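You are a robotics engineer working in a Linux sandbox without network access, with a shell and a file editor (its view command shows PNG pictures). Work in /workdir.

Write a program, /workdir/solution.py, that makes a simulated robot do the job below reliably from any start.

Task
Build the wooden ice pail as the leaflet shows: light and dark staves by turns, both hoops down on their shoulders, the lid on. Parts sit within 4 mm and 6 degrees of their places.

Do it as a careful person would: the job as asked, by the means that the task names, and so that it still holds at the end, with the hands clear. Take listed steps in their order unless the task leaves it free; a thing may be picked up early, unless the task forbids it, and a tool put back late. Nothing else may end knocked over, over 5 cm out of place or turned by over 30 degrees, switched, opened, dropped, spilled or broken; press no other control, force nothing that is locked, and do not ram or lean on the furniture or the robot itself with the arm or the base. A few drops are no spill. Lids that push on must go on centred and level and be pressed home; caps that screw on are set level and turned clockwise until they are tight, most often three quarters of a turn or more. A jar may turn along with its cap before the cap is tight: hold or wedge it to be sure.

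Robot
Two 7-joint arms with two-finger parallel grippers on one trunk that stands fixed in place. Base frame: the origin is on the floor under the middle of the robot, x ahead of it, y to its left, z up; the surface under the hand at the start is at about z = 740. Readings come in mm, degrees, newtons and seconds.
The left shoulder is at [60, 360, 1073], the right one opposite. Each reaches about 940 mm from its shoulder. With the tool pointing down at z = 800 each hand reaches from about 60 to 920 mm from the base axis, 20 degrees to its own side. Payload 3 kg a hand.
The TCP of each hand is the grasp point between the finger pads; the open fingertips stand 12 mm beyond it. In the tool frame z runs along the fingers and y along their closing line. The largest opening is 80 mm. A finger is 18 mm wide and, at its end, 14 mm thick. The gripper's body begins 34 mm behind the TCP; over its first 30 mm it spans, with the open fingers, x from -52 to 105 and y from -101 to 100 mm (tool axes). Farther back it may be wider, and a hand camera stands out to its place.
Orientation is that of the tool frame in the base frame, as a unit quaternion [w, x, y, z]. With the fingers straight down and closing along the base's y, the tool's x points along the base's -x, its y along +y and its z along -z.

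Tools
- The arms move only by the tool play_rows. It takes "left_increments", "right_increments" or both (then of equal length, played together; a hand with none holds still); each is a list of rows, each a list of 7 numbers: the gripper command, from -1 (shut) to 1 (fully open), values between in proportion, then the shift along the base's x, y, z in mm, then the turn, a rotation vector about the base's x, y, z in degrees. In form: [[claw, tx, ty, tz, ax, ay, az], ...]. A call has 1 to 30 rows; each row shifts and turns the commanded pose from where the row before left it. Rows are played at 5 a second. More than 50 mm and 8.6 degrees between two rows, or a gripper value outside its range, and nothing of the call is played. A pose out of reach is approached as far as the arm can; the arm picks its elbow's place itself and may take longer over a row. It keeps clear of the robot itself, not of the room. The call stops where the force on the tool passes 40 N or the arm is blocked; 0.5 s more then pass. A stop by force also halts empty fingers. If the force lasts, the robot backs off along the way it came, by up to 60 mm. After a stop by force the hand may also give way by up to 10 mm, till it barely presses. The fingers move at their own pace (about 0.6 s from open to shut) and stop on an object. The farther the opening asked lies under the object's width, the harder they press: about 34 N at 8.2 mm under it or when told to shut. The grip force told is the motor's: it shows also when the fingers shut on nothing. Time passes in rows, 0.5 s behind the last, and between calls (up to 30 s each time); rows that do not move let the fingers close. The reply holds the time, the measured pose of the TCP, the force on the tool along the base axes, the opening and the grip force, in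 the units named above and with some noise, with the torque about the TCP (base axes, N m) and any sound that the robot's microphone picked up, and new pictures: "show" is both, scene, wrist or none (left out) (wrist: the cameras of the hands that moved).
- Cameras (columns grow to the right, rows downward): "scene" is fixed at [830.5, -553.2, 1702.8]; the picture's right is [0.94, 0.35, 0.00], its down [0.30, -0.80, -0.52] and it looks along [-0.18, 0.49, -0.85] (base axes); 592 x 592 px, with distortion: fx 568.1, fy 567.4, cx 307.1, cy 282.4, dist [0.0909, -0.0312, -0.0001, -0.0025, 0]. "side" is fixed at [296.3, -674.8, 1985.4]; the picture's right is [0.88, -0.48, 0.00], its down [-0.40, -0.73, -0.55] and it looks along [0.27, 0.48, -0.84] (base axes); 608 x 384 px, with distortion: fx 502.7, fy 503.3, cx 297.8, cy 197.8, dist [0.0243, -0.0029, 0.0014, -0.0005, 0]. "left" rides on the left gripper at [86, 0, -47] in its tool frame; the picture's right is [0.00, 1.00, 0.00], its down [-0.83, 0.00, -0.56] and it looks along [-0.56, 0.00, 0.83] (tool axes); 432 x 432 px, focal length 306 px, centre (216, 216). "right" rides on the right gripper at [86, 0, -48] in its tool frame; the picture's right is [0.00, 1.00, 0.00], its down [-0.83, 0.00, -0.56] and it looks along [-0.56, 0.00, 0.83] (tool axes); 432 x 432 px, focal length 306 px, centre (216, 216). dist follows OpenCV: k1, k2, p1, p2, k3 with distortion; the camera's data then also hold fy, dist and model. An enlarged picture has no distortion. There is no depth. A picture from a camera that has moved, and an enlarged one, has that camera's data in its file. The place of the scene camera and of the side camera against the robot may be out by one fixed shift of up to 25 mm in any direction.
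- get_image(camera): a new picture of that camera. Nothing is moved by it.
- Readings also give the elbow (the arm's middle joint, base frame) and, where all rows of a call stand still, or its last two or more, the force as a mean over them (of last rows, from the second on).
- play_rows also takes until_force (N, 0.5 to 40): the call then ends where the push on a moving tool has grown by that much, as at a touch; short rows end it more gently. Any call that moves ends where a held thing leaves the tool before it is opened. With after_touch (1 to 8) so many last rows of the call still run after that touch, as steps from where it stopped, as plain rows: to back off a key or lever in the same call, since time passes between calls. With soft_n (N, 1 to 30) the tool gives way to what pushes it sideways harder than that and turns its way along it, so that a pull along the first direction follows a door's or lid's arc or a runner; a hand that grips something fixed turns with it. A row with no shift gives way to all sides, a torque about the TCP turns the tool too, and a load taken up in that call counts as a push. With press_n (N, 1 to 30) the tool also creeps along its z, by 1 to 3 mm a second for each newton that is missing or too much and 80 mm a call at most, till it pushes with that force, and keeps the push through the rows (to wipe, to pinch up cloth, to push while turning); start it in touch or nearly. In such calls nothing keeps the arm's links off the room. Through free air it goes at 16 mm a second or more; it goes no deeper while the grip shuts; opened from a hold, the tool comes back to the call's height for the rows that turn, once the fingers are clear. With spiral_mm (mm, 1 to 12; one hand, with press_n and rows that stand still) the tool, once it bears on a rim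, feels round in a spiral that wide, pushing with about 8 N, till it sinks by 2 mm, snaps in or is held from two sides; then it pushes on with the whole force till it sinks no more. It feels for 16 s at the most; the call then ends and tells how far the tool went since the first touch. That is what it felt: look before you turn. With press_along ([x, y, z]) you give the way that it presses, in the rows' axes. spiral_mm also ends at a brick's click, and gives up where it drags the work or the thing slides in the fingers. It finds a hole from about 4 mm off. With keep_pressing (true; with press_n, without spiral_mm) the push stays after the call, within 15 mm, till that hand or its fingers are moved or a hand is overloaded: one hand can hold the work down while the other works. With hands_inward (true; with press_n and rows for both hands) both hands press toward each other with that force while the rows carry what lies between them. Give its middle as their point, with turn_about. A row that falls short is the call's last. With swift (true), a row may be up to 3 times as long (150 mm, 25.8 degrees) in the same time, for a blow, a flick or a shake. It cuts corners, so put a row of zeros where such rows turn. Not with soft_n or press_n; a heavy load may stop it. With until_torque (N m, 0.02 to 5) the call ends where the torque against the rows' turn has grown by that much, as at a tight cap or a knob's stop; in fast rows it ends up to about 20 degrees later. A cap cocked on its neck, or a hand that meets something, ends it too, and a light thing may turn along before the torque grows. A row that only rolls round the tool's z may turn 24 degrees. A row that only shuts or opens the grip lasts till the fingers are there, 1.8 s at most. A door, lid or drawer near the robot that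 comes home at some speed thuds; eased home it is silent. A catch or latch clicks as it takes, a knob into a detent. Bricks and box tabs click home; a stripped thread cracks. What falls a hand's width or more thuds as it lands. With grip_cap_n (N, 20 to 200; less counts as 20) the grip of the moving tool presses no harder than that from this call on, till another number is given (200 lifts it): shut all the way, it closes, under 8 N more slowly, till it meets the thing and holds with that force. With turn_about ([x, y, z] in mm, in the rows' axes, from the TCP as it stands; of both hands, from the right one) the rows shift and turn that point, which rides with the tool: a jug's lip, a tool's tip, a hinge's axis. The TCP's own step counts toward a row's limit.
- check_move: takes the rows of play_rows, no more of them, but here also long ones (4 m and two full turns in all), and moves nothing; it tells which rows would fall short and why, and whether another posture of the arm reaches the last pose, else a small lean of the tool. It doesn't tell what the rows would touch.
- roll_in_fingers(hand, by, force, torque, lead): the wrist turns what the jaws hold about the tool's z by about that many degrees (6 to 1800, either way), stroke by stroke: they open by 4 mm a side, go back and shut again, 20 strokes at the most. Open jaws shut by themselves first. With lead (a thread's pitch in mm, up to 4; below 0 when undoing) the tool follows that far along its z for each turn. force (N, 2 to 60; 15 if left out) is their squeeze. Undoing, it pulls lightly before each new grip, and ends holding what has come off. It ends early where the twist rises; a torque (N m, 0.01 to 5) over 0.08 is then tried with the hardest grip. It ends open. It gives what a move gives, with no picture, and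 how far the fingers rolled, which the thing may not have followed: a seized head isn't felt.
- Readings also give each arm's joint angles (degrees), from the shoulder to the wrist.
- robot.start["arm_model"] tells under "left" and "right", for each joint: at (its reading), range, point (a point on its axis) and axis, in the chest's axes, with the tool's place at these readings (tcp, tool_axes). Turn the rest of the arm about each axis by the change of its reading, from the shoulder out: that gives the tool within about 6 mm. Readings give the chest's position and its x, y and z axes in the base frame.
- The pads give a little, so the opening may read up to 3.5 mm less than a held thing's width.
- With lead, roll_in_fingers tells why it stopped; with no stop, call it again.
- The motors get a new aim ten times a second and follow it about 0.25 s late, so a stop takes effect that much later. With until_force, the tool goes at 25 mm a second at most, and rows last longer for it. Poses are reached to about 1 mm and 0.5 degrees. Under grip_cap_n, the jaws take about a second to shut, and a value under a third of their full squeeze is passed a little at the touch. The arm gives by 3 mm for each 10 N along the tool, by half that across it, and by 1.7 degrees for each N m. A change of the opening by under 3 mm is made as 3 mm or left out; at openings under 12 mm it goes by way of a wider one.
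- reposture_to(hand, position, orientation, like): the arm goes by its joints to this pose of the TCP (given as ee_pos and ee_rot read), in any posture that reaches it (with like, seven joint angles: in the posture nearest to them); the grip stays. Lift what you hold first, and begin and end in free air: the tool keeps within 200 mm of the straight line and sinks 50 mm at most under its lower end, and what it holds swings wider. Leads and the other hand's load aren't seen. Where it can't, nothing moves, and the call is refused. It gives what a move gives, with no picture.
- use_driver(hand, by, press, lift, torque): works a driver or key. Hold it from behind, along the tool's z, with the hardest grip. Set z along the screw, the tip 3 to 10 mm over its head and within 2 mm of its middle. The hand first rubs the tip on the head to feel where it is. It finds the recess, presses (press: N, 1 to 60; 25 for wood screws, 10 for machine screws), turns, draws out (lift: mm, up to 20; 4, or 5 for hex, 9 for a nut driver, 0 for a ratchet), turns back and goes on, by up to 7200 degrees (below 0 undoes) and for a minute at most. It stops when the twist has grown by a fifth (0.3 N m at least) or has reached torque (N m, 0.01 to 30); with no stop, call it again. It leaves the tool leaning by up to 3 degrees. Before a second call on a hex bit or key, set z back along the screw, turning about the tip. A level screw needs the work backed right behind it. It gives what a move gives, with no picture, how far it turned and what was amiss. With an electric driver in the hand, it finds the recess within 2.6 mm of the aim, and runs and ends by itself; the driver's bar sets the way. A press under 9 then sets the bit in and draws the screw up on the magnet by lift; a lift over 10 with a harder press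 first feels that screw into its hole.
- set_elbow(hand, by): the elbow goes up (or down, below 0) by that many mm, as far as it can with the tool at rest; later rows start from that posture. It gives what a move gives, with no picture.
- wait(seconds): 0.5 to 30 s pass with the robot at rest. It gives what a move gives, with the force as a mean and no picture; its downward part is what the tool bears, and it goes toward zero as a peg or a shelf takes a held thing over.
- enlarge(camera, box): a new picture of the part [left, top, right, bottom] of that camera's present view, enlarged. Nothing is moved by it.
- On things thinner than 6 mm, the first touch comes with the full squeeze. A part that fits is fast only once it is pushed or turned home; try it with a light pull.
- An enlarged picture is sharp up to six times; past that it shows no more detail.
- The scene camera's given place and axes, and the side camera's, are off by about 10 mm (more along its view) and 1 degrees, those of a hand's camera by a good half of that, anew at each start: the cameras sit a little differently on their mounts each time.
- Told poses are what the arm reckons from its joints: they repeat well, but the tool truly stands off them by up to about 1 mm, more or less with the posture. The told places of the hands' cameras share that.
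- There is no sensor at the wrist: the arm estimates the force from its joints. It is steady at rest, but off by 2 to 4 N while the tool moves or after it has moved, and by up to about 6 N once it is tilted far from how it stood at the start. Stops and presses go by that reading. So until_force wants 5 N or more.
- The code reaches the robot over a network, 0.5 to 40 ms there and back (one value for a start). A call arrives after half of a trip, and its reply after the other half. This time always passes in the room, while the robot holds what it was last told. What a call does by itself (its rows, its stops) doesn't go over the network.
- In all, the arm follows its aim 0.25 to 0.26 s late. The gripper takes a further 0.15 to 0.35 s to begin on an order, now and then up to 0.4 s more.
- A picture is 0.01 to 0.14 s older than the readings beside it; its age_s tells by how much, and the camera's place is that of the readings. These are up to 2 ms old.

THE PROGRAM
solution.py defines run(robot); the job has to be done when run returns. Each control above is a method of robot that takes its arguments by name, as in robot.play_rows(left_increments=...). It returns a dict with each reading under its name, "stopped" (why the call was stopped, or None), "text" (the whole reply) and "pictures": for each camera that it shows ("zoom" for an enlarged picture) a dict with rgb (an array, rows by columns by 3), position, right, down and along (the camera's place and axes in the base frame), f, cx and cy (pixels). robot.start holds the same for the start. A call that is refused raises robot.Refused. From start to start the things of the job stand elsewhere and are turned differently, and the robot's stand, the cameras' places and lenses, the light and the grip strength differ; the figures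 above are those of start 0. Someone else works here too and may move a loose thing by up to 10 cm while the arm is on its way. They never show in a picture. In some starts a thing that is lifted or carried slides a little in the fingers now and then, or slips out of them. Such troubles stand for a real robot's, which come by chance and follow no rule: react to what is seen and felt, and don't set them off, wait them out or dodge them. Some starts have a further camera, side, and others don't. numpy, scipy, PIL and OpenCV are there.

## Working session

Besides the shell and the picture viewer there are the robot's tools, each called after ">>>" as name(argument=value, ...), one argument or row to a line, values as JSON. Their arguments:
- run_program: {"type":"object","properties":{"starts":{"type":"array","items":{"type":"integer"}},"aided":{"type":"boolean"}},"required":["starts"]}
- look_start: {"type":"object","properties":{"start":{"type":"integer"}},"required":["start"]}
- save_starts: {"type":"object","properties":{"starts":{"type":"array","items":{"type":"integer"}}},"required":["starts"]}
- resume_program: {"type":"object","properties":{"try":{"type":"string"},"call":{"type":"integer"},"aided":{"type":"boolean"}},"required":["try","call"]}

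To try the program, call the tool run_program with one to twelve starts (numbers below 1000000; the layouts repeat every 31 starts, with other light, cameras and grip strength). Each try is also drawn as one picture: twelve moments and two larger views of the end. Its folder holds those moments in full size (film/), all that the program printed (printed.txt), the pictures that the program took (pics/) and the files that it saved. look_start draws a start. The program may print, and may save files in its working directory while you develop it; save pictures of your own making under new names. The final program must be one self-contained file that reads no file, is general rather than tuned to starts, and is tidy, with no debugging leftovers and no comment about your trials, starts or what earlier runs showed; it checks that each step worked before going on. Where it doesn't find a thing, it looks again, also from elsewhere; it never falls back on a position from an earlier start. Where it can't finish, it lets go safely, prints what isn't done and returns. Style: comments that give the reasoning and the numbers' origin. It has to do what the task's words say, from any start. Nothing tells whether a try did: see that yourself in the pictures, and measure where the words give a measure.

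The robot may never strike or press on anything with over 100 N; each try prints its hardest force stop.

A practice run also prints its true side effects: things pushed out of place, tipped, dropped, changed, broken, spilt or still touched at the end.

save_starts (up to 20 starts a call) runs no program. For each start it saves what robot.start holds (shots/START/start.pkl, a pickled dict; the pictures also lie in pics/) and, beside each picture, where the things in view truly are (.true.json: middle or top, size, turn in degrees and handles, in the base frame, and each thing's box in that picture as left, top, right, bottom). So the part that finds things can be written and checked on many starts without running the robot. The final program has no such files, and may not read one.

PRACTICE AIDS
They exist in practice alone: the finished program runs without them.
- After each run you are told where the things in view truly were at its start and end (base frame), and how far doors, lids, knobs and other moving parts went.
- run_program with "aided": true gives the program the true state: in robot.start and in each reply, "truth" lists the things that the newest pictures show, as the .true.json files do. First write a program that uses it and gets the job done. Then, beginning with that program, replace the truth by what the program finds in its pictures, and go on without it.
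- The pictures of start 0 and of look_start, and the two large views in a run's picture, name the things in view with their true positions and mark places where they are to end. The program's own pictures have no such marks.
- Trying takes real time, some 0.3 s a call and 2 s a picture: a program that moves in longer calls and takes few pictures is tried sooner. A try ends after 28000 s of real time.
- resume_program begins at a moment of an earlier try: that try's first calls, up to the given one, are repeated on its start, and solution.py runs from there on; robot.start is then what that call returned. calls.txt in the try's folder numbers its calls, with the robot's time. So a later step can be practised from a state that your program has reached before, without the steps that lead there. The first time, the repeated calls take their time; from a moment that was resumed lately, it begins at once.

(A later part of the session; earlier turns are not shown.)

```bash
                    self.let_go(arm)
                    self.inspect(plan.part, place)
                    return
                self.withdraw(arm, place)
            raise Setback(f'the {plan.part.name} does not go in')

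    # ---- making room and reach

    def set_aside(self, part, keep_clear=np.zeros((0, 3))):
        """Stands a part upright on a free spot of the board."""
        plan = self.plan(part, self.free_spots(part, keep_clear))
        if not plan:
            raise Setback(f'no way to move the {part.name}')
        arm = plan.arm
        if self.take(plan):
            self.carry(arm, self.tool_for(arm, plan.place, (0, 0, 40)))
            arm.settle()
            # A stave stands only if it is let go within 5 degrees of upright.
            if part.kind == 'stave':
                points = self.cloud([part])
                self.see_held(arm, [arm.picture(points, 15), self.from_other(arm, points)])
                arm.move(self.tool_for(arm, plan.place, (0, 0, 40)))
            arm.put_down(self.tool_for(arm, plan.place, (0, 0, -6)), 16)
            self.let_go(arm)
            self.park(arm)

    def draw_pail(self, target):
        """Slides the pail into easy reach by a stave that stands in its groove."""
        stave = min(self.pail()[1:], key=lambda p: p.middle()[0])
        place, plan = stave.seat, self.plan(stave, [stave.seat])
        if not plan:
            raise Setback('no way to take hold of the pail')
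        arm, taken = plan.arm, self.take(plan)
        for _ in range(3 if taken else 0):
            # The stave is raised 1.5 mm, so that it doesn't press the foot onto the board.
            arm.feel(raised(arm.aim, 1.5), 15, 1.5)
            arm.feel(target @ place @ pose((0, 0, 1.5)) @ inv(stave.node.T), 15, 3.0)
            self.foot.put(stave.pose() @ inv(place), STANDING)
            self.measure(arm, False)
            # The foot trails a little, so the stave is stood straight in it again.
            arm.put_down(self.tool_for(arm, place, (0, 0, -3)), 4.5)
            stave.tried = [arm.aim]
            if max(misfit('foot', target, self.foot.pose())) < 5:
                break
        if taken:
            self.let_go(arm)
        self.inspect(stave, place)

    # ---- the leaflet's steps

    def to_do(self):
        """The parts that aren't on the pail, in the leaflet's order; of staves the nearest first."""
        return sorted((p for p in self.parts if p.seat is None),
                      key=lambda p: (ORDER.index(p.name), norm(p.middle() - self.foot.middle())))

    def advance(self, part):
        """Puts a part on, or does what has to be done first."""
        places = self.free_seats(part)
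        for place in places:
            if max(misfit(part.kind, self.foot.pose() @ place, part.pose())) < 3:     # it has dropped right in
                return self.inspect(part, place)
        if has_fallen(part.pose()):
            return self.set_aside(part)
        # The far slots are beyond reach where the foot stands at first.
        better = self.work_place() if part.kind == 'stave' and self.pail()[1:] else None
        if better:
            target, lane, blockers = better
            return self.set_aside(blockers[0], lane) if blockers else self.draw_pail(target)
        plan = self.plan(part, places, BLOCKER_COST)
        if not plan:
            return self.set_aside(part)
        if plan.blockers:
            return self.set_aside(plan.blockers[0], self.hand_room(plan, STAVE_HEIGHT + 10))
        return self.add(plan)

    def build(self):
        self.survey()
        fewest, tries, trouble = len(self.parts), 0, 'no headway'
        while self.to_do():
            if len(self.to_do()) < fewest:
                fewest, tries = len(self.to_do()), 0
            tries += 1
            if tries > TRIES:
                raise Setback(trouble)
            try:
                self.advance(self.to_do()[0])
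            except Setback as setback:
                trouble = str(setback)
                print(f'Looking round and trying again: {trouble}')
                self.free_hands()
                self.look_round()


def run(robot):
    job = Job(robot)
    try:
        job.build()
        print('The pail is built.')
    except Setback as setback:
        print(f'Not finished: {setback}.  Still to go on:', ', '.join(p.name for p in job.to_do()))
        job.free_hands()
E
python - <<'E'
import sys; sys.path.insert(0,'/tmp')
from ed import *
sub('src/10_head.py',"import itertools\n","import itertools\nfrom collections import defaultdict, namedtuple\n")
sub('src/10_head.py',"import ConvexHull","import ConvexHull, KDTree")
sub('src/20_shapes.py',"def hand_shape(boxes):","def corners_of(boxes):\n    return np.vstack([grid(*zip(*box)) for box in boxes])\n\n\ndef hand_shape(boxes):")
between('src/30_vision.py',"    def believe(","    def chain",'''    def believe(self, doubt, T=None):
        """doubt: the likely errors, three shifts and three turns, along the parent's axes."""
        self.T = (self.T if T is None else T).copy()
        self.prior, R = self.T.copy(), self.T[:3, :3]
        lever = self.T[:3, 3] if doubt is PADS else np.zeros(3)     # a held part turns about the TCP
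        scale = np.block([[R, np.radians(np.cross(lever, R.T).T)], [np.zeros((3, 3)), R]]) / np.c_[list(doubt)]
        self.stiffness = scale.T @ scale

''')
sub('src/40_arm.py',"self.grip = None                # the tool's intended pose in the held part's frame","self.grip = None                # the Grip with which it is held")
sub('src/40_arm.py',"    def stretch(self, T):",'''    def holds(self):
        """Whether the opening fits the held part; the pads give by up to 3.5 mm."""
        return max(self.grip.width - 3.8, 1.0) < self.width() < self.grip.width + 2.5

    def stretch(self, T):''')
sub('src/40_arm.py',"    def settle(self):",'''    def put_down(self, T, slow):
        """Goes straight down to T or to a touch, the last mm of the way slowly."""
        if self.feel(raised(T, slow), 7, 4.0):
            self.feel(T, 7, 1.2)
        self.ease()

    def settle(self):''')
B='src/60_bench.py'
sub(B,"hand = np.vstack([grid(*zip(*box)) for box in np.vstack([finger_boxes(80), BODY_BOXES])])\n        lowest = (hand @ T[2, :3]).min()","lowest = (corners_of(np.vstack([finger_boxes(80), BODY_BOXES])) @ T[2, :3]).min()")
sub(B,"    def travel(self",'''    def clear_above(self, arm, extra=0.0):
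        """The hand's pose, raised clear of everything and by extra more."""
        return raised(arm.aim, max(0.0, self.safe_height(arm, arm.aim) + extra - arm.aim[2, 3]))

    def travel(self''')
between(B,"            clear = raised(arm.aim","            if not arm.reposture","""            high = self.clear_above(arm, 50)        # a move by the joints may sink 50 mm on its way
            arm.move(self.clear_above(arm), arm.within_reach(high))
""")
between(B,"    def find(self","    def find_staves",'''    def find(self, part, views, centre, half, fallen=False):
        """Searches an area of the table for a part at rest; True if it is surely found."""
        kind, others = part.kind, [t for t in self.things() if t is not part]
        poses = spun(kind, resting(kind, centre), np.arange(0, 360, 12) if kind == 'stave' else np.arange(0, 45, 7.5))
        if fallen and kind in ('stave', 'liner'):       # the others are too low to topple
            poses += spun(kind, resting(kind, centre, -90), np.arange(0, 180, 7.5))
        poses = search(views, part.shape, poses, half, 6, count=12)
        # No part stands where another one does.
        poses = [T for T in poses if all(norm((apply(T, part.shape.middle) - t.middle())[:2]) > 25
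                                         for t in others if t is not self.board)][:4]
        before = part.pose()
        if self.try_poses(views, part, [U for T in poses for U in lookalikes(kind, T)], LOOSE) > SURE:
            return True
        part.put(before, LOOSE)
        return False

''')
between(B,"    def look_round","    # ---- looking closely",'''    def find_on_pail(self, part, views):
        """Looks for a part that has dropped onto the pail, into its place or askew above it."""
        if norm((part.middle() - self.foot.middle())[:2]) > 100:
            return False
        turns = [0] if is_round(part.kind) else np.arange(0, 360 if part.kind == 'stave' else 180, 45)
        poses = [self.foot.pose() @ seat @ from_vector((0, 0, 0, *tilt, 0))
                 for seat in seats(part.kind, turns) for tilt in grid(span(10, 10), span(10, 10))]
        rivals = scan(views, part.shape, poses, grid(span(9, 3), span(9, 3), np.arange(0, 110, 3)), 3,
                      [t for t in self.things() if t is not part], 3)
        return self.refit(views, part, rivals, LOOSE) > SURE

    def unseat_missing(self, views):
        """Takes parts off the list of the seated that should show well on the pail but don't; returns them."""
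        matches = pair_up(list(itertools.product(views, self.pail()[1:])), self.things(), 2, 1)
        missing = [p for p in self.pail()[1:] if support(matches, p) < 0.25
                   and sum(m.share.sum() for m in matches if m.thing is p) > 25]
        for part in missing:
            part.seat = None
            part.put(part.pose(), LOOSE)
        return missing

    def look_round(self):
        """Looks over the whole table again, and finds whatever is no longer where it was."""
        for aside in (0, 70, -50, 120):
            views = self.overview(aside)
            for arm in self.arms:
                self.park(arm)
                arm.settle()
                views.append(arm.picture())
            if self.see_pail(views, 130):
                self.unseat_missing(views)
                loose = [p for p in self.parts if p.seat is None]
                moved = [p for p in loose if self.refit(views, p, [], LOOSE) < SURE]
                missing = [p for p in moved if not (self.find_on_pail(p, views)
                                                    or self.find(p, views, p.middle(), (130, 130), True)
                                                    or self.find(p, views, self.board.middle(), TABLE_HALF, True))]
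                if not missing:
                    return
            else:
                missing = [self.foot]
        raise Setback(f'the {missing[0].name} is not found')

''')
between(B,"        poses = [part.pose() @ turned('z', a) for a in ([0] if is_round","        return support(pair_up([(views[-1]","""        rivals = search(views, part.shape, spun(part.kind, part.pose(), span(12, 3)), (16, 16), 2, others)
        if has_fallen(part.pose()):
            rivals += lookalikes(part.kind, rivals[0])
        if self.refit(views, part, rivals, LOOSE if has_fallen(part.pose()) else KNOWN) < SURE:
            return False
""")
sub(B,"to_vector(part.node.T @ arm.grip) * (1, 0, 1, 0, 1, 0)) @ inv(arm.grip)","to_vector(part.node.T @ arm.grip.T) * (1, 0, 1, 0, 1, 0)) @ inv(arm.grip.T)")
between(B,"    def watch(","        pail, camera =",'''    def from_other(self, arm, points):
        """A picture from the parked hand while arm works."""
        view = self.other(arm).picture(points, 10)
        view.hands.append(Thing('hand', hand_shape(np.vstack([finger_boxes(arm.width()), BODY_BOXES])), arm.node))
        return view

    def watch(self, arm, points):
        """As from_other, but the two arms' reckonings differ by a millimetre or two, so the
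        pail is used to line the picture up; None if that fails."""
        view = self.from_other(arm, points)
''')
H='dev/hooks.py'
between(H,"def _after_inspect","def _after_lower",'''def _after_inspect(s, r, part, place):
    note('inspect', part.name, _v(inv(s.foot.pose() @ place) @ part.pose()), 'foot', _v(s.foot.pose())[[0, 1, 2, 5]], _sups())
    _flush(s, [part] + [p for p in s.pail() if p is not part], 'insp')
''')
between(H,"def _after_plan","def _after_survey",'''def _after_plan(s, r, part, places, *a):
    if not r: note('plan none', part.name); return
    arm, grip, place = r.arm, r.grip.T, r.place; _last['grip0'] = inv(grip); _last['place'] = place
    pick, put = part.pose() @ grip, s.foot.pose() @ place @ grip
    note('plan', part.name, arm.name, 'cost %.1f' % r.cost, 'slot %.0f' % heading(place[:3, 0]), (s.foot.pose() @ place)[:2, 3], 'yaw %.0f>%.0f' % (arm.angles(pick)[0], arm.angles(put)[0]), 'tilt %.0f>%.0f' % (180 - lean(pick), -arm.angles(put)[1][1]), 'stretch %.0f %.0f' % (arm.stretch(pick), arm.stretch(put)), [b.name for b in r.blockers])
''')
sub(H,"def _after_lift(s, r, arm, part):\n","def _after_lift(s, r, plan):\n    arm, part = plan.arm, plan.part\n    if not r: return note('take: moved')\n")
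sub(H,"def _checkpoint(s, part, places):","def _checkpoint(s, part):")
sub(H,"_wrap(Job, 'grasp', _after_lift); _wrap(Job, 'lift');","_wrap(Job, 'take', _after_lift); _wrap(Job, 'carry'); _wrap(Job, 'add'); _wrap(Job, 'draw_pail', None, lambda s, T: note('draw to', _v(T), 'from', _v(s.foot.pose()))); _wrap(Job, 'set_aside', lambda s, r, p, *a: (note('set aside', p.name, _v(p.pose()), _sups()), _flush(s, [p], 'aside')));")
sub(H,"_wrap(Job, 'add', None, _checkpoint)","_wrap(Job, 'advance', None, _checkpoint)")
between(H,"_wrap(Job, 'work_place'","_init = ",'''_wrap(Job, 'see_held', lambda s, r, arm, v: note('held', r, _v(arm.held.node.T @ arm.grip.T)) if arm.grip.width > 40 else 0)
_wrap(Job, 'find_on_pail', lambda s, r, p, v: note('on pail', p.name, r, _v(p.pose()), _sups()))
def _parts_support(s, views):
    ms = pair_up(list(itertools.product(views, s.pail()[1:])), s.things(), 2, 1)
    note('PARTS', ' '.join('%s %.2f/%d' % (p.name[:2], _sup(ms, p), sum(m.share.sum() for m in ms if m.thing is p)) for p in s.pail()[1:]))
_wrap(Job, 'unseat_missing', lambda s, r, v: _last.pop('sup', 0), _parts_support)
''')
between('dev/t4.py',"    while s.to_do():","if __name__",'''    for _ in range(30):
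        if not s.to_do(): break
        part=s.to_do()[0]
        def aside(p,keep=np.zeros((0,3))):
            pl=s.plan(p,s.free_spots(p,keep))
            if not pl: out.append('NO ASIDE '+p.name); return False
            p.put(s.foot.pose()@pl.place,LOOSE); out.append('<%s %.0f %.0f c%.0f>'%(p.name,*p.middle()[:2],pl.cost)); return True
        b=s.work_place() if part.kind=='stave' and s.pail()[1:] else None
        if b:
            if b[2]:
                if aside(b[2][0],b[1]): continue
                break
            T=b[0]; s.foot.put(T,STANDING); out.append('(%.0f %.0f %.0f)'%(*T[:2,3],heading(T[:3,0]))); continue
        pl=s.plan(part,s.free_seats(part),BLOCKER_COST)
        if not pl or pl.blockers:
            if (aside(pl.blockers[0],s.hand_room(pl,120)) if pl else aside(part)): continue
            break
        part.put(pl.place,SEATED,s.foot.node); part.seat=pl.place
        out.append('%.0f'%pl.cost+('' if part.kind=='stave' else pl.arm.name[0])+('@%.0f'%heading(pl.place[:3,0]) if 'hoop' in part.kind else ''))
    return out+['FAIL']*bool(s.to_do())
''')
E
./mk.sh; export OMP_NUM_THREADS=1; time (python dev/t4.py 0 > /tmp/a.txt & python dev/t4.py 1 > /tmp/b.txt; wait); sort -n /tmp/a.txt /tmp/b.txt
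```

```text
0 2 (706 -20 0) 2 4 24 1 1 11 11 34l@0 8r@180 8l 3r 4r
1 0 (698 56 25) 1 2 5 0 1 20 10 35l@-90 10r@-90 8l 6r 12r
2 0 (713 -19 4) 2 9 17 1 1 14 10 18l@-90 8r@90 19l 3r 4r
3 0 (701 -23 -2) 2 4 16 1 1 14 10 19l@-90 10r@90 8l 3r 5r
4 6 (701 -62 7) 0 16 28 1 1 3 6 35l@0 9r@180 8l 3r 4r
5 6 (703 -47 4) 0 11 20 1 1 5 6 35l@180 9r@180 11l 3r 4r
6 9 (696 -70 10) 0 19 18 1 1 2 5 20l@90 11r@-90 20l 3r 12r
7 5 (698 -42 1) 2 8 28 1 1 5 4 35l@0 8r@0 8l 3r 4r
8 2 (706 -20 0) 2 4 18 1 1 11 11 21l@90 10r@90 18l 3r 7r
9 0 (703 -5 4) 2 4 13 1 1 14 10 19l@90 8r@-90 8l 3r 8r
10 1 (714 -24 5) 2 11 18 1 1 13 10 35l@0 9r@0 8l 3r 7r
11 6 (722 -30 10) 0 16 30 1 1 11 8 33l@180 9r@180 8l 3r 4r
12 7 (695 -21 -5) 0 4 18 1 1 11 11 <liner 826 152 c0> 21l@-90 10r@90 8l 3r 4r
13 0 (725 -22 10) 4 15 18 1 1 13 10 34l@0 10r@180 8l 3r 6r
14 0 (714 85 22) (714 85 32) 1 3 3 0 (682 85 32) 2 21 20 19l@90 9r@-90 8l 8r 24r
15 7 (731 -49 14) 0 27 27 1 1 11 7 33l@0 9r@180 8l 3r 5r
16 2 (735 -17 16) 2 23 27 1 1 15 10 34l@180 8r@-0 8l 4r 8r
17 7 (700 -49 4) 0 11 20 1 1 4 5 33l@0 8r@0 14l 3r 4r
18 2 (706 -20 0) 2 4 24 1 1 11 11 <liner 836 -16 c21> 21l@-90 10r@90 21r 3r 7r
19 2 (712 -24 3) 2 10 26 1 1 12 10 33l@180 8r@180 8l 3r 4r
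20 5 (733 4 24) 0 18 10 0 1 18 10 34l@0 10r@180 8l 8r 8r
21 0 (701 -14 1) 2 4 15 1 1 13 10 <liner 820 167 c1> 20l@90 9r@90 8l 3r 8r
22 7 (724 11 31) 1 18 10 0 2 14 13 34l@0 8r@180 8l 6r 4r
23 0 (721 1 15) 2 11 13 1 1 18 10 21l@-90 10r@90 13l 3r 11r
24 0 (706 -1 8) 2 4 14 1 1 14 10 19l@90 10r@90 8l 3r 10r
25 0 (698 56 25) 1 2 5 0 1 20 10 21l@-90 8r@90 8l 6r 12r
26 2 (706 -20 0) 2 4 18 1 1 11 11 18l@-90 9r@90 14l 3r 7r
27 0 (707 48 28) 1 4 5 0 1 22 18 20l@-90 11r@90 8l 8r 12r
28 7 <drain plate 766 200 c1> (716 -20 5) 0 11 18 1 1 13 10 <drain plate 898 236 c25> 20l@-90 8r@90 20l 29l 4r
29 2 (725 -20 10) 2 14 26 1 1 13 10 35l@0 12r@0 8l 3r 8r
30 3 (732 18 27) 1 17 14 0 1 18 10 19l@-90 16r@90 9l 10r 25r
real	1m32.138s
user	2m37.690s
sys	0m8.551s
```

```bash
cd /workdir && ls && wc -l src/*.py && cat mk.sh && ls runs 2>/dev/null | tail -20
```

```text
dev
lay.py
m.py
mk.sh
mont.py
pics
rs.sh
runs
shots
show.py
solution.py
src
start0
v
   92 src/10_head.py
  273 src/20_shapes.py
  272 src/30_vision.py
  198 src/40_arm.py
  144 src/50_parts.py
  324 src/60_bench.py
  147 src/65_plan.py
  267 src/70_job.py
 1717 total
#!/bin/bash
cd /workdir
if [ "$1" = final ]; then cat src/[0-9]*.py > solution.py; else cat src/[0-9]*.py dev/hooks.py $@ > solution.py; fi
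python -m pyflakes solution.py 2>/dev/null; python -c "import solution" ; rm -f log.txt
006_start0
007_start11
008_start0
009_start0
010_start0
011_start0
012_start0
013_start0
014_start0
014_start1
015_start0
015_start1
016_start0
017_start0
018_start10
018_start11
018_start14
018_start2
018_start22
018_start28
```

```bash
cd /workdir && cat src/10_head.py src/20_shapes.py
```

```text
"""Builds the wooden ice pail in the leaflet's order.

  1 foot   2 four light staves   3 four dark staves   4 black hoop
  5 brass hoop   6 steel liner   7 drain plate   8 lid

The fits are a few tenths of a millimetre wide, finer than the told camera
places and the arms' own reckoning.  So every part is an edge model that is
fitted to the hand cameras' pictures, and a held part is lined up against the
pail in pictures that show both at once: what is wrong with a camera's place
is then wrong for both alike and drops out.

Lengths are in mm, angles in degrees, poses are 4 x 4 matrices.
"""
import itertools
from collections import defaultdict, namedtuple

import cv2
import numpy as np
from numpy.linalg import inv, norm
from scipy.linalg import block_diag
from scipy.spatial import ConvexHull, KDTree
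from scipy.spatial.transform import Rotation


class Setback(Exception):
    """A try at a step did not work out; the text says why."""


# ---------------------------------------------------------------- geometry

UP = np.array([0.0, 0.0, 1.0])


def pose(p=(0, 0, 0), R=None):
    T = np.eye(4)
    T[:3, 3] = p
    if R is not None:
        T[:3, :3] = R
    return T


def rot(axis, degrees):
    return Rotation.from_euler(axis, degrees, degrees=True).as_matrix()


def turned(axis, degrees):
    return pose(R=rot(axis, degrees))


def apply(T, points):
    return np.asarray(points, float) @ T[:3, :3].T + T[:3, 3]


def from_vector(d):
    """The pose of a shift d[:3] and a rotation vector d[3:]."""
    return pose(d[:3], Rotation.from_rotvec(d[3:], degrees=True).as_matrix())


def to_vector(T):
    return np.r_[T[:3, 3], Rotation.from_matrix(T[:3, :3]).as_rotvec(degrees=True)]


def raised(T, height):
    return pose((0, 0, height)) @ T


def heading(v):
    return np.degrees(np.arctan2(v[1], v[0]))


def direction(degrees):
    return rot('z', degrees)[:, 0]


def wrap(angle, period=360.0):
    return (angle + period / 2) % period - period / 2


def lean(T):
    """The angle between a pose's z axis and the vertical."""
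    return np.degrees(np.arccos(np.clip(T[2, 2], -1, 1)))


def grid(*axes):
    return np.array(list(itertools.product(*axes)), float)


def span(half, step):
    n = int(round(half / step))
    return np.arange(-n, n + 1) * step


# ------------------------------------------------------------------ shapes
# Sizes were measured by triangulation in enlarged pictures of the parts.

TABLE_Z = 740.0
BOARD_Z = 749.0                 # the work board is 9 mm thick
TAN_22 = np.tan(np.pi / 8)      # an octagon's half side per mm of apothem

FOOT_TOP = 30.0                 # rim and middle of the foot are equally high
GROOVE_FLOOR = 10.0
STAVE_APOTHEM = 52.0            # inner face of a 13 mm stave, centred in the 51.7 to 65.35 groove
STAVE_HEIGHT = 110.0
LOWER_SHOULDER, UPPER_SHOULDER = 44.0, 87.0     # above a stave's lower end
PAIL_TOP = GROOVE_FLOOR + STAVE_HEIGHT
LINER_HEIGHT, LINER_FLOOR = 104.0, 4.0
LID_PLUG = 7.0                  # the part of the lid that sinks into the liner


def octagon(apothem, z):
    """Corners of an octagon whose sides face 0, 45, 90 ... degrees."""
    t = np.radians(45.0 * np.arange(8) - 22.5)
    r = apothem / np.cos(np.pi / 8)
    return np.c_[r * np.cos(t), r * np.sin(t), np.full(8, float(z))]


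def circle(radius, z, n=24):
    t = np.arange(n) * 2 * np.pi / n
    return np.c_[radius * np.cos(t), radius * np.sin(t), np.full(n, float(z))]


class Shape:
    """A rigid thing: points on its edges, convex solids that hide what is
    behind them, and points on its faces where its colour can be read."""

    def __init__(self):
        self.points, self.tangents, self.lengths = [], [], []
        self.barrels, self.solids, self.paint, self.cloud = [], [], [], []

    def line(self, a, b, n):
        a, b = np.asarray(a, float), np.asarray(b, float)
        # The ends are left out: at a corner two edges run into each other.
        for t in np.linspace(0.12, 0.88, n) if n > 1 else [0.5]:
            self.points.append(a + t * (b - a))
            self.tangents.append((b - a) / norm(b - a))
            self.lengths.append(norm(b - a) / n)

    def loop(self, corners, n):
        for a, b in zip(corners, np.roll(corners, -1, axis=0)):
            self.line(a, b, n)

    def ring(self, radius, z, n):
        for p in circle(radius, z, n):
            self.points.append(p)
            self.tangents.append(np.array([-p[1], p[0], 0]) / radius)
            self.lengths.append(2 * np.pi * radius / n)

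    def solid(self, *corners):
        corners = np.vstack(corners)
        hull = ConvexHull(corners)
        self.solids.append(np.unique(hull.equations.round(4), axis=0))
        for triangle in corners[hull.simplices]:
            for a, b in zip(triangle, np.roll(triangle, 1, axis=0)):
                self.cloud.extend(np.linspace(a, b, int(norm(b - a) / 6) + 2))

    def wall(self, *rings):
        """A hollow ring, as one convex solid a side."""
        n = len(rings[0])
        for k in range(n):
            self.solid(*[r[[k, (k + 1) % n]] for r in rings])

    def finish(self):
        for name in ('points', 'tangents', 'lengths', 'paint', 'cloud'):
            setattr(self, name, np.array(getattr(self, name), float))
        self.cloud = self.cloud[np.unique((self.cloud // 4), axis=0, return_index=True)[1]]
        self.middle = (self.cloud.min(0) + self.cloud.max(0)) / 2
        self.radius = norm(self.cloud - self.middle, axis=1).max() + 4
        most = max(len(s) for s in self.solids)
        self.planes = np.array([s[np.arange(most) % len(s)] for s in self.solids])
        return self

    def hides(self, eye, points):
        """Which points lie behind or in this shape (all in its own frame)."""
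        rays = eye - points
        t = np.clip(((self.middle - points) * rays).sum(1) / (rays * rays).sum(1), 0, 1)
        near = norm(points + t[:, None] * rays - self.middle, axis=1) < self.radius
        hidden = np.zeros(len(points), bool)
        if near.any():
            normals = self.planes[..., :3]
            # The solids are shrunk by 0.12 mm so that they don't hide their own edges.
            a = np.einsum('nd,skd->nsk', points[near], normals) + self.planes[..., 3] + 0.12
            b = np.einsum('nd,skd->nsk', rays[near], normals)
            cut = -a / np.where(abs(b) < 1e-9, 1e-9, b)
            enter = np.where(b <= -1e-9, cut, 0).max(2)
            leave = np.where(b > -1e-9, cut, 1).min(2)
            hidden[near] = (enter < leave).any(1)
        return hidden

    def outline(self, eye):
        """Points, tangents and lengths of the edges that can be seen from eye."""
        P, D, L = [self.points], [self.tangents], [self.lengths]
        for radius, low, high in self.barrels:      # a round side's outline moves with the eye
            if norm(eye[:2]) > radius + 1:
                swing = np.degrees(np.arccos(radius / norm(eye[:2])))
                n = max(2, int((high - low) / 6))
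                for side in (-swing, swing):
                    foot = radius * direction(heading(eye) + side)
                    P.append(foot + np.linspace(low + 2, high - 2, n)[:, None] * UP)
                    D.append(np.tile(UP, (n, 1)))
                    L.append(np.full(n, (high - low) / n))
        P, D, L = np.vstack(P), np.vstack(D), np.concatenate(L)
        seen = ~self.hides(eye, P)
        return P[seen], D[seen], L[seen]


def foot_shape():
    """Origin under its middle."""
    s = Shape()
    for apothem, z, n in ((69.15, 30, 8), (66.85, 30, 6), (65.35, 28.3, 6), (49.7, 30, 7),
                          (51.7, 28, 6), (69.15, 10, 6), (69.15, 2, 6)):
        s.loop(octagon(apothem, z), n)
    s.solid(octagon(69.15, 0), octagon(69.15, GROOVE_FLOOR))
    s.solid(octagon(51.7, 0), octagon(51.7, 28), octagon(49.7, 30))
    s.wall(octagon(69.15, 0), octagon(69.15, 30), octagon(66.85, 30),
           octagon(65.35, 28.3), octagon(65.35, 0))
    s.paint = circle(30, 30)
    return s.finish()


def stave_shape():
    """Origin at the lower middle of the flat inner face, x towards the stepped outer face."""
    def section(thick, z):
        inner, outer = 21.18, 21.18 + thick * TAN_22
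        return np.array([[0, -inner, z], [thick, -outer, z], [thick, outer, z], [0, inner, z]])

    s = Shape()
    for thick, low, high, n in ((13.05, 1.2, LOWER_SHOULDER, 8), (10.55, LOWER_SHOULDER, UPPER_SHOULDER, 8),
                                (8.1, UPPER_SHOULDER, 107.05, 4)):
        a, b = section(thick, low), section(thick, high)
        s.solid(a, b)
        for k in range(4):
            s.line(a[k], b[k], n)
        s.line(a[1], a[2], 7)
        s.line(b[1], b[2], 7)
        # The grain changes at each step; seen edge on, these short lines are all that fixes a stave's lean.
        s.line(a[0], a[1], 6)
        s.line(a[3], a[2], 6)
        s.paint += [[x, y, (low + high) / 2 + dz] for x in (0, thick) for y in (-12, 0, 12) for dz in (-5, 5)]
    end, top = section(13.05, 1.2), section(6.05, STAVE_HEIGHT)
    s.solid(section(8.1, 107.05), top)
    s.line(end[0], end[3], 7)
    for edge, n in (([0, 1], 4), ([2, 3], 4), ([0, 3], 8), ([1, 2], 8)):
        s.line(*top[edge], n)
    return s.finish()


def hoop_shape(inner, outer, height, lug_end, lug_height):
    """Origin under its middle, the two lugs along x; their flats are 14 mm wide."""
    s = Shape()
    rings = [octagon(a, z) for a in (inner, outer) for z in (0.3, height)]
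    for corners in rings:
        s.loop(corners, 7)
    s.wall(*rings)
    for side in (-1, 1):
        low, high = (np.array([[side * outer, -7, z], [side * lug_end, -7, z],
                               [side * lug_end, 7, z], [side * outer, 7, z]]) for z in (0.3, lug_height))
        s.solid(low, high)
        for k in range(3):
            s.line(low[k], low[k + 1], 3)
            s.line(high[k], high[k + 1], 3)
        for k in (1, 2):
            s.line(low[k], high[k], 2)
    s.paint = [p for a in (inner, outer) for p in circle(a, height / 2, 8)]
    s.outer = outer
    return s.finish()


def liner_shape():
    s = Shape()
    for radius, z in ((50.5, LINER_HEIGHT), (46.5, LINER_HEIGHT), (50.5, 0.5)):
        s.ring(radius, z, 56)
    s.barrels = [(50.5, 0, LINER_HEIGHT)]
    s.wall(*[circle(r, z) for r in (47.0, 50.5) for z in (0, LINER_HEIGHT)])
    s.solid(circle(50.5, 0), circle(50.5, LINER_FLOOR))
    s.paint = np.vstack([circle(50.5, z) for z in (30, 70)])
    return s.finish()


def drain_shape():
    """A 91 mm plate on a ring, with a post whose knob is 16 mm thick."""
    s = Shape()
    for radius, z, n in ((45.65, 11.8, 64), (8, 68, 14), (8, 86, 14), (6.1, 88.2, 12)):
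        s.ring(radius, z, n)
    s.barrels = [(5, 12, 68), (8, 68, 86)]
    s.solid(circle(40, 0), circle(40, 9))
    s.solid(circle(45.6, 9), circle(45.6, 11.8))
    s.solid(circle(5, 11.8, 12), circle(5, 68, 12))
    s.solid(circle(8, 68, 12), circle(8, 86, 12), circle(6.1, 88.2, 12))
    s.paint = np.vstack([circle(13, 11.8, 8), circle(42, 11.8)])
    return s.finish()


def lid_shape():
    """A 108 mm disc over its plug, with a knob 26 mm thick."""
    s = Shape()
    for radius, z, n in ((53.9, LID_PLUG, 56), (53.9, 14.1, 56), (49.9, 18.2, 56),
                         (13, 29.2, 18), (13, 40.1, 18), (10, 43.1, 16)):
        s.ring(radius, z, n)
    s.barrels = [(13, 29, 40)]
    s.solid(circle(45.5, 0), circle(45.5, LID_PLUG))
    s.solid(circle(53.9, LID_PLUG), circle(53.9, 14.1), circle(49.9, 18.2))
    s.solid(circle(7, 18, 12), circle(7, 29.2, 12))
    s.solid(circle(13, 29.2, 16), circle(13, 40.1, 16), circle(10, 43.1, 16))
    s.paint = circle(35, 18.2)
    return s.finish()


BOARD_HALF = np.array([160.0, 400.0])
# Middles of the eight holders on the board, whose x points away from the robot.
HOLDERS = [np.array([-115.5, side * (105.0 + 83 * k), 0]) for side in (1, -1) for k in range(4)]


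def board_shape():
    """Origin in the middle of its top; each holder is a pair of 12 mm high rails."""
    s = Shape()
    corners = np.array([[-1, -1, 0], [1, -1, 0], [1, 1, 0], [-1, 1, 0]]) * np.r_[BOARD_HALF, 0]
    s.loop(corners, 50)
    for holder in HOLDERS:
        for side in (-1, 1):
            s.solid(holder + grid((7 * side, 13 * side), (-20, 20), (0, 12)))
    s.paint = grid(np.arange(-80, 150, 20), np.arange(-380, 390, 20), [0])
    return s.finish()


SHAPES = {
    'board': board_shape(), 'foot': foot_shape(), 'stave': stave_shape(),
    'black hoop': hoop_shape(63.2, 66.15, 16, 82.0, 16),
    'brass hoop': hoop_shape(61.0, 63.85, 12, 79.8, 11.5),
    'liner': liner_shape(), 'drain plate': drain_shape(), 'lid': lid_shape(),
}


def finger_boxes(opening):
    """Low and high corners, in the tool frame, of both pads and both fingers above them."""
    gap = opening / 2
    boxes = []
    for side in (-1, 1):
        for x, ys, zs in ((9.5, (0, 14.5), (-7, 12)), (11, (8, 27), (-34, -7))):
            y = sorted(side * (gap + v) for v in ys)
            boxes.append([(-x, y[0], zs[0]), (x, y[1], zs[1])])
    return np.array(boxes, float)


# The rest of the hand as seen by the other hand's camera, within the told outer bounds.
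BODY_BOXES = np.array([
    [(-21, -102, -100), (21, 102, -34)],        # palm
    [(-52, -19, -90), (-20, 19, -49)],          # the box on its back
    [(68, -20, -90), (110, 20, -38)],           # camera
    [(20, -12, -100), (70, 12, -62)],           # its bracket
    [(-88, -88, -260), (88, 88, -98)],          # wrist, whichever way it is turned
], float)


def corners_of(boxes):
    return np.vstack([grid(*zip(*box)) for box in boxes])


def hand_shape(boxes):
    s = Shape()
    for low, high in boxes:
        # 1 mm larger all round, so that a finger's own edges aren't taken for a part's.
        s.solid(grid(*zip(low - 1, high + 1)))
    return s.finish()
```

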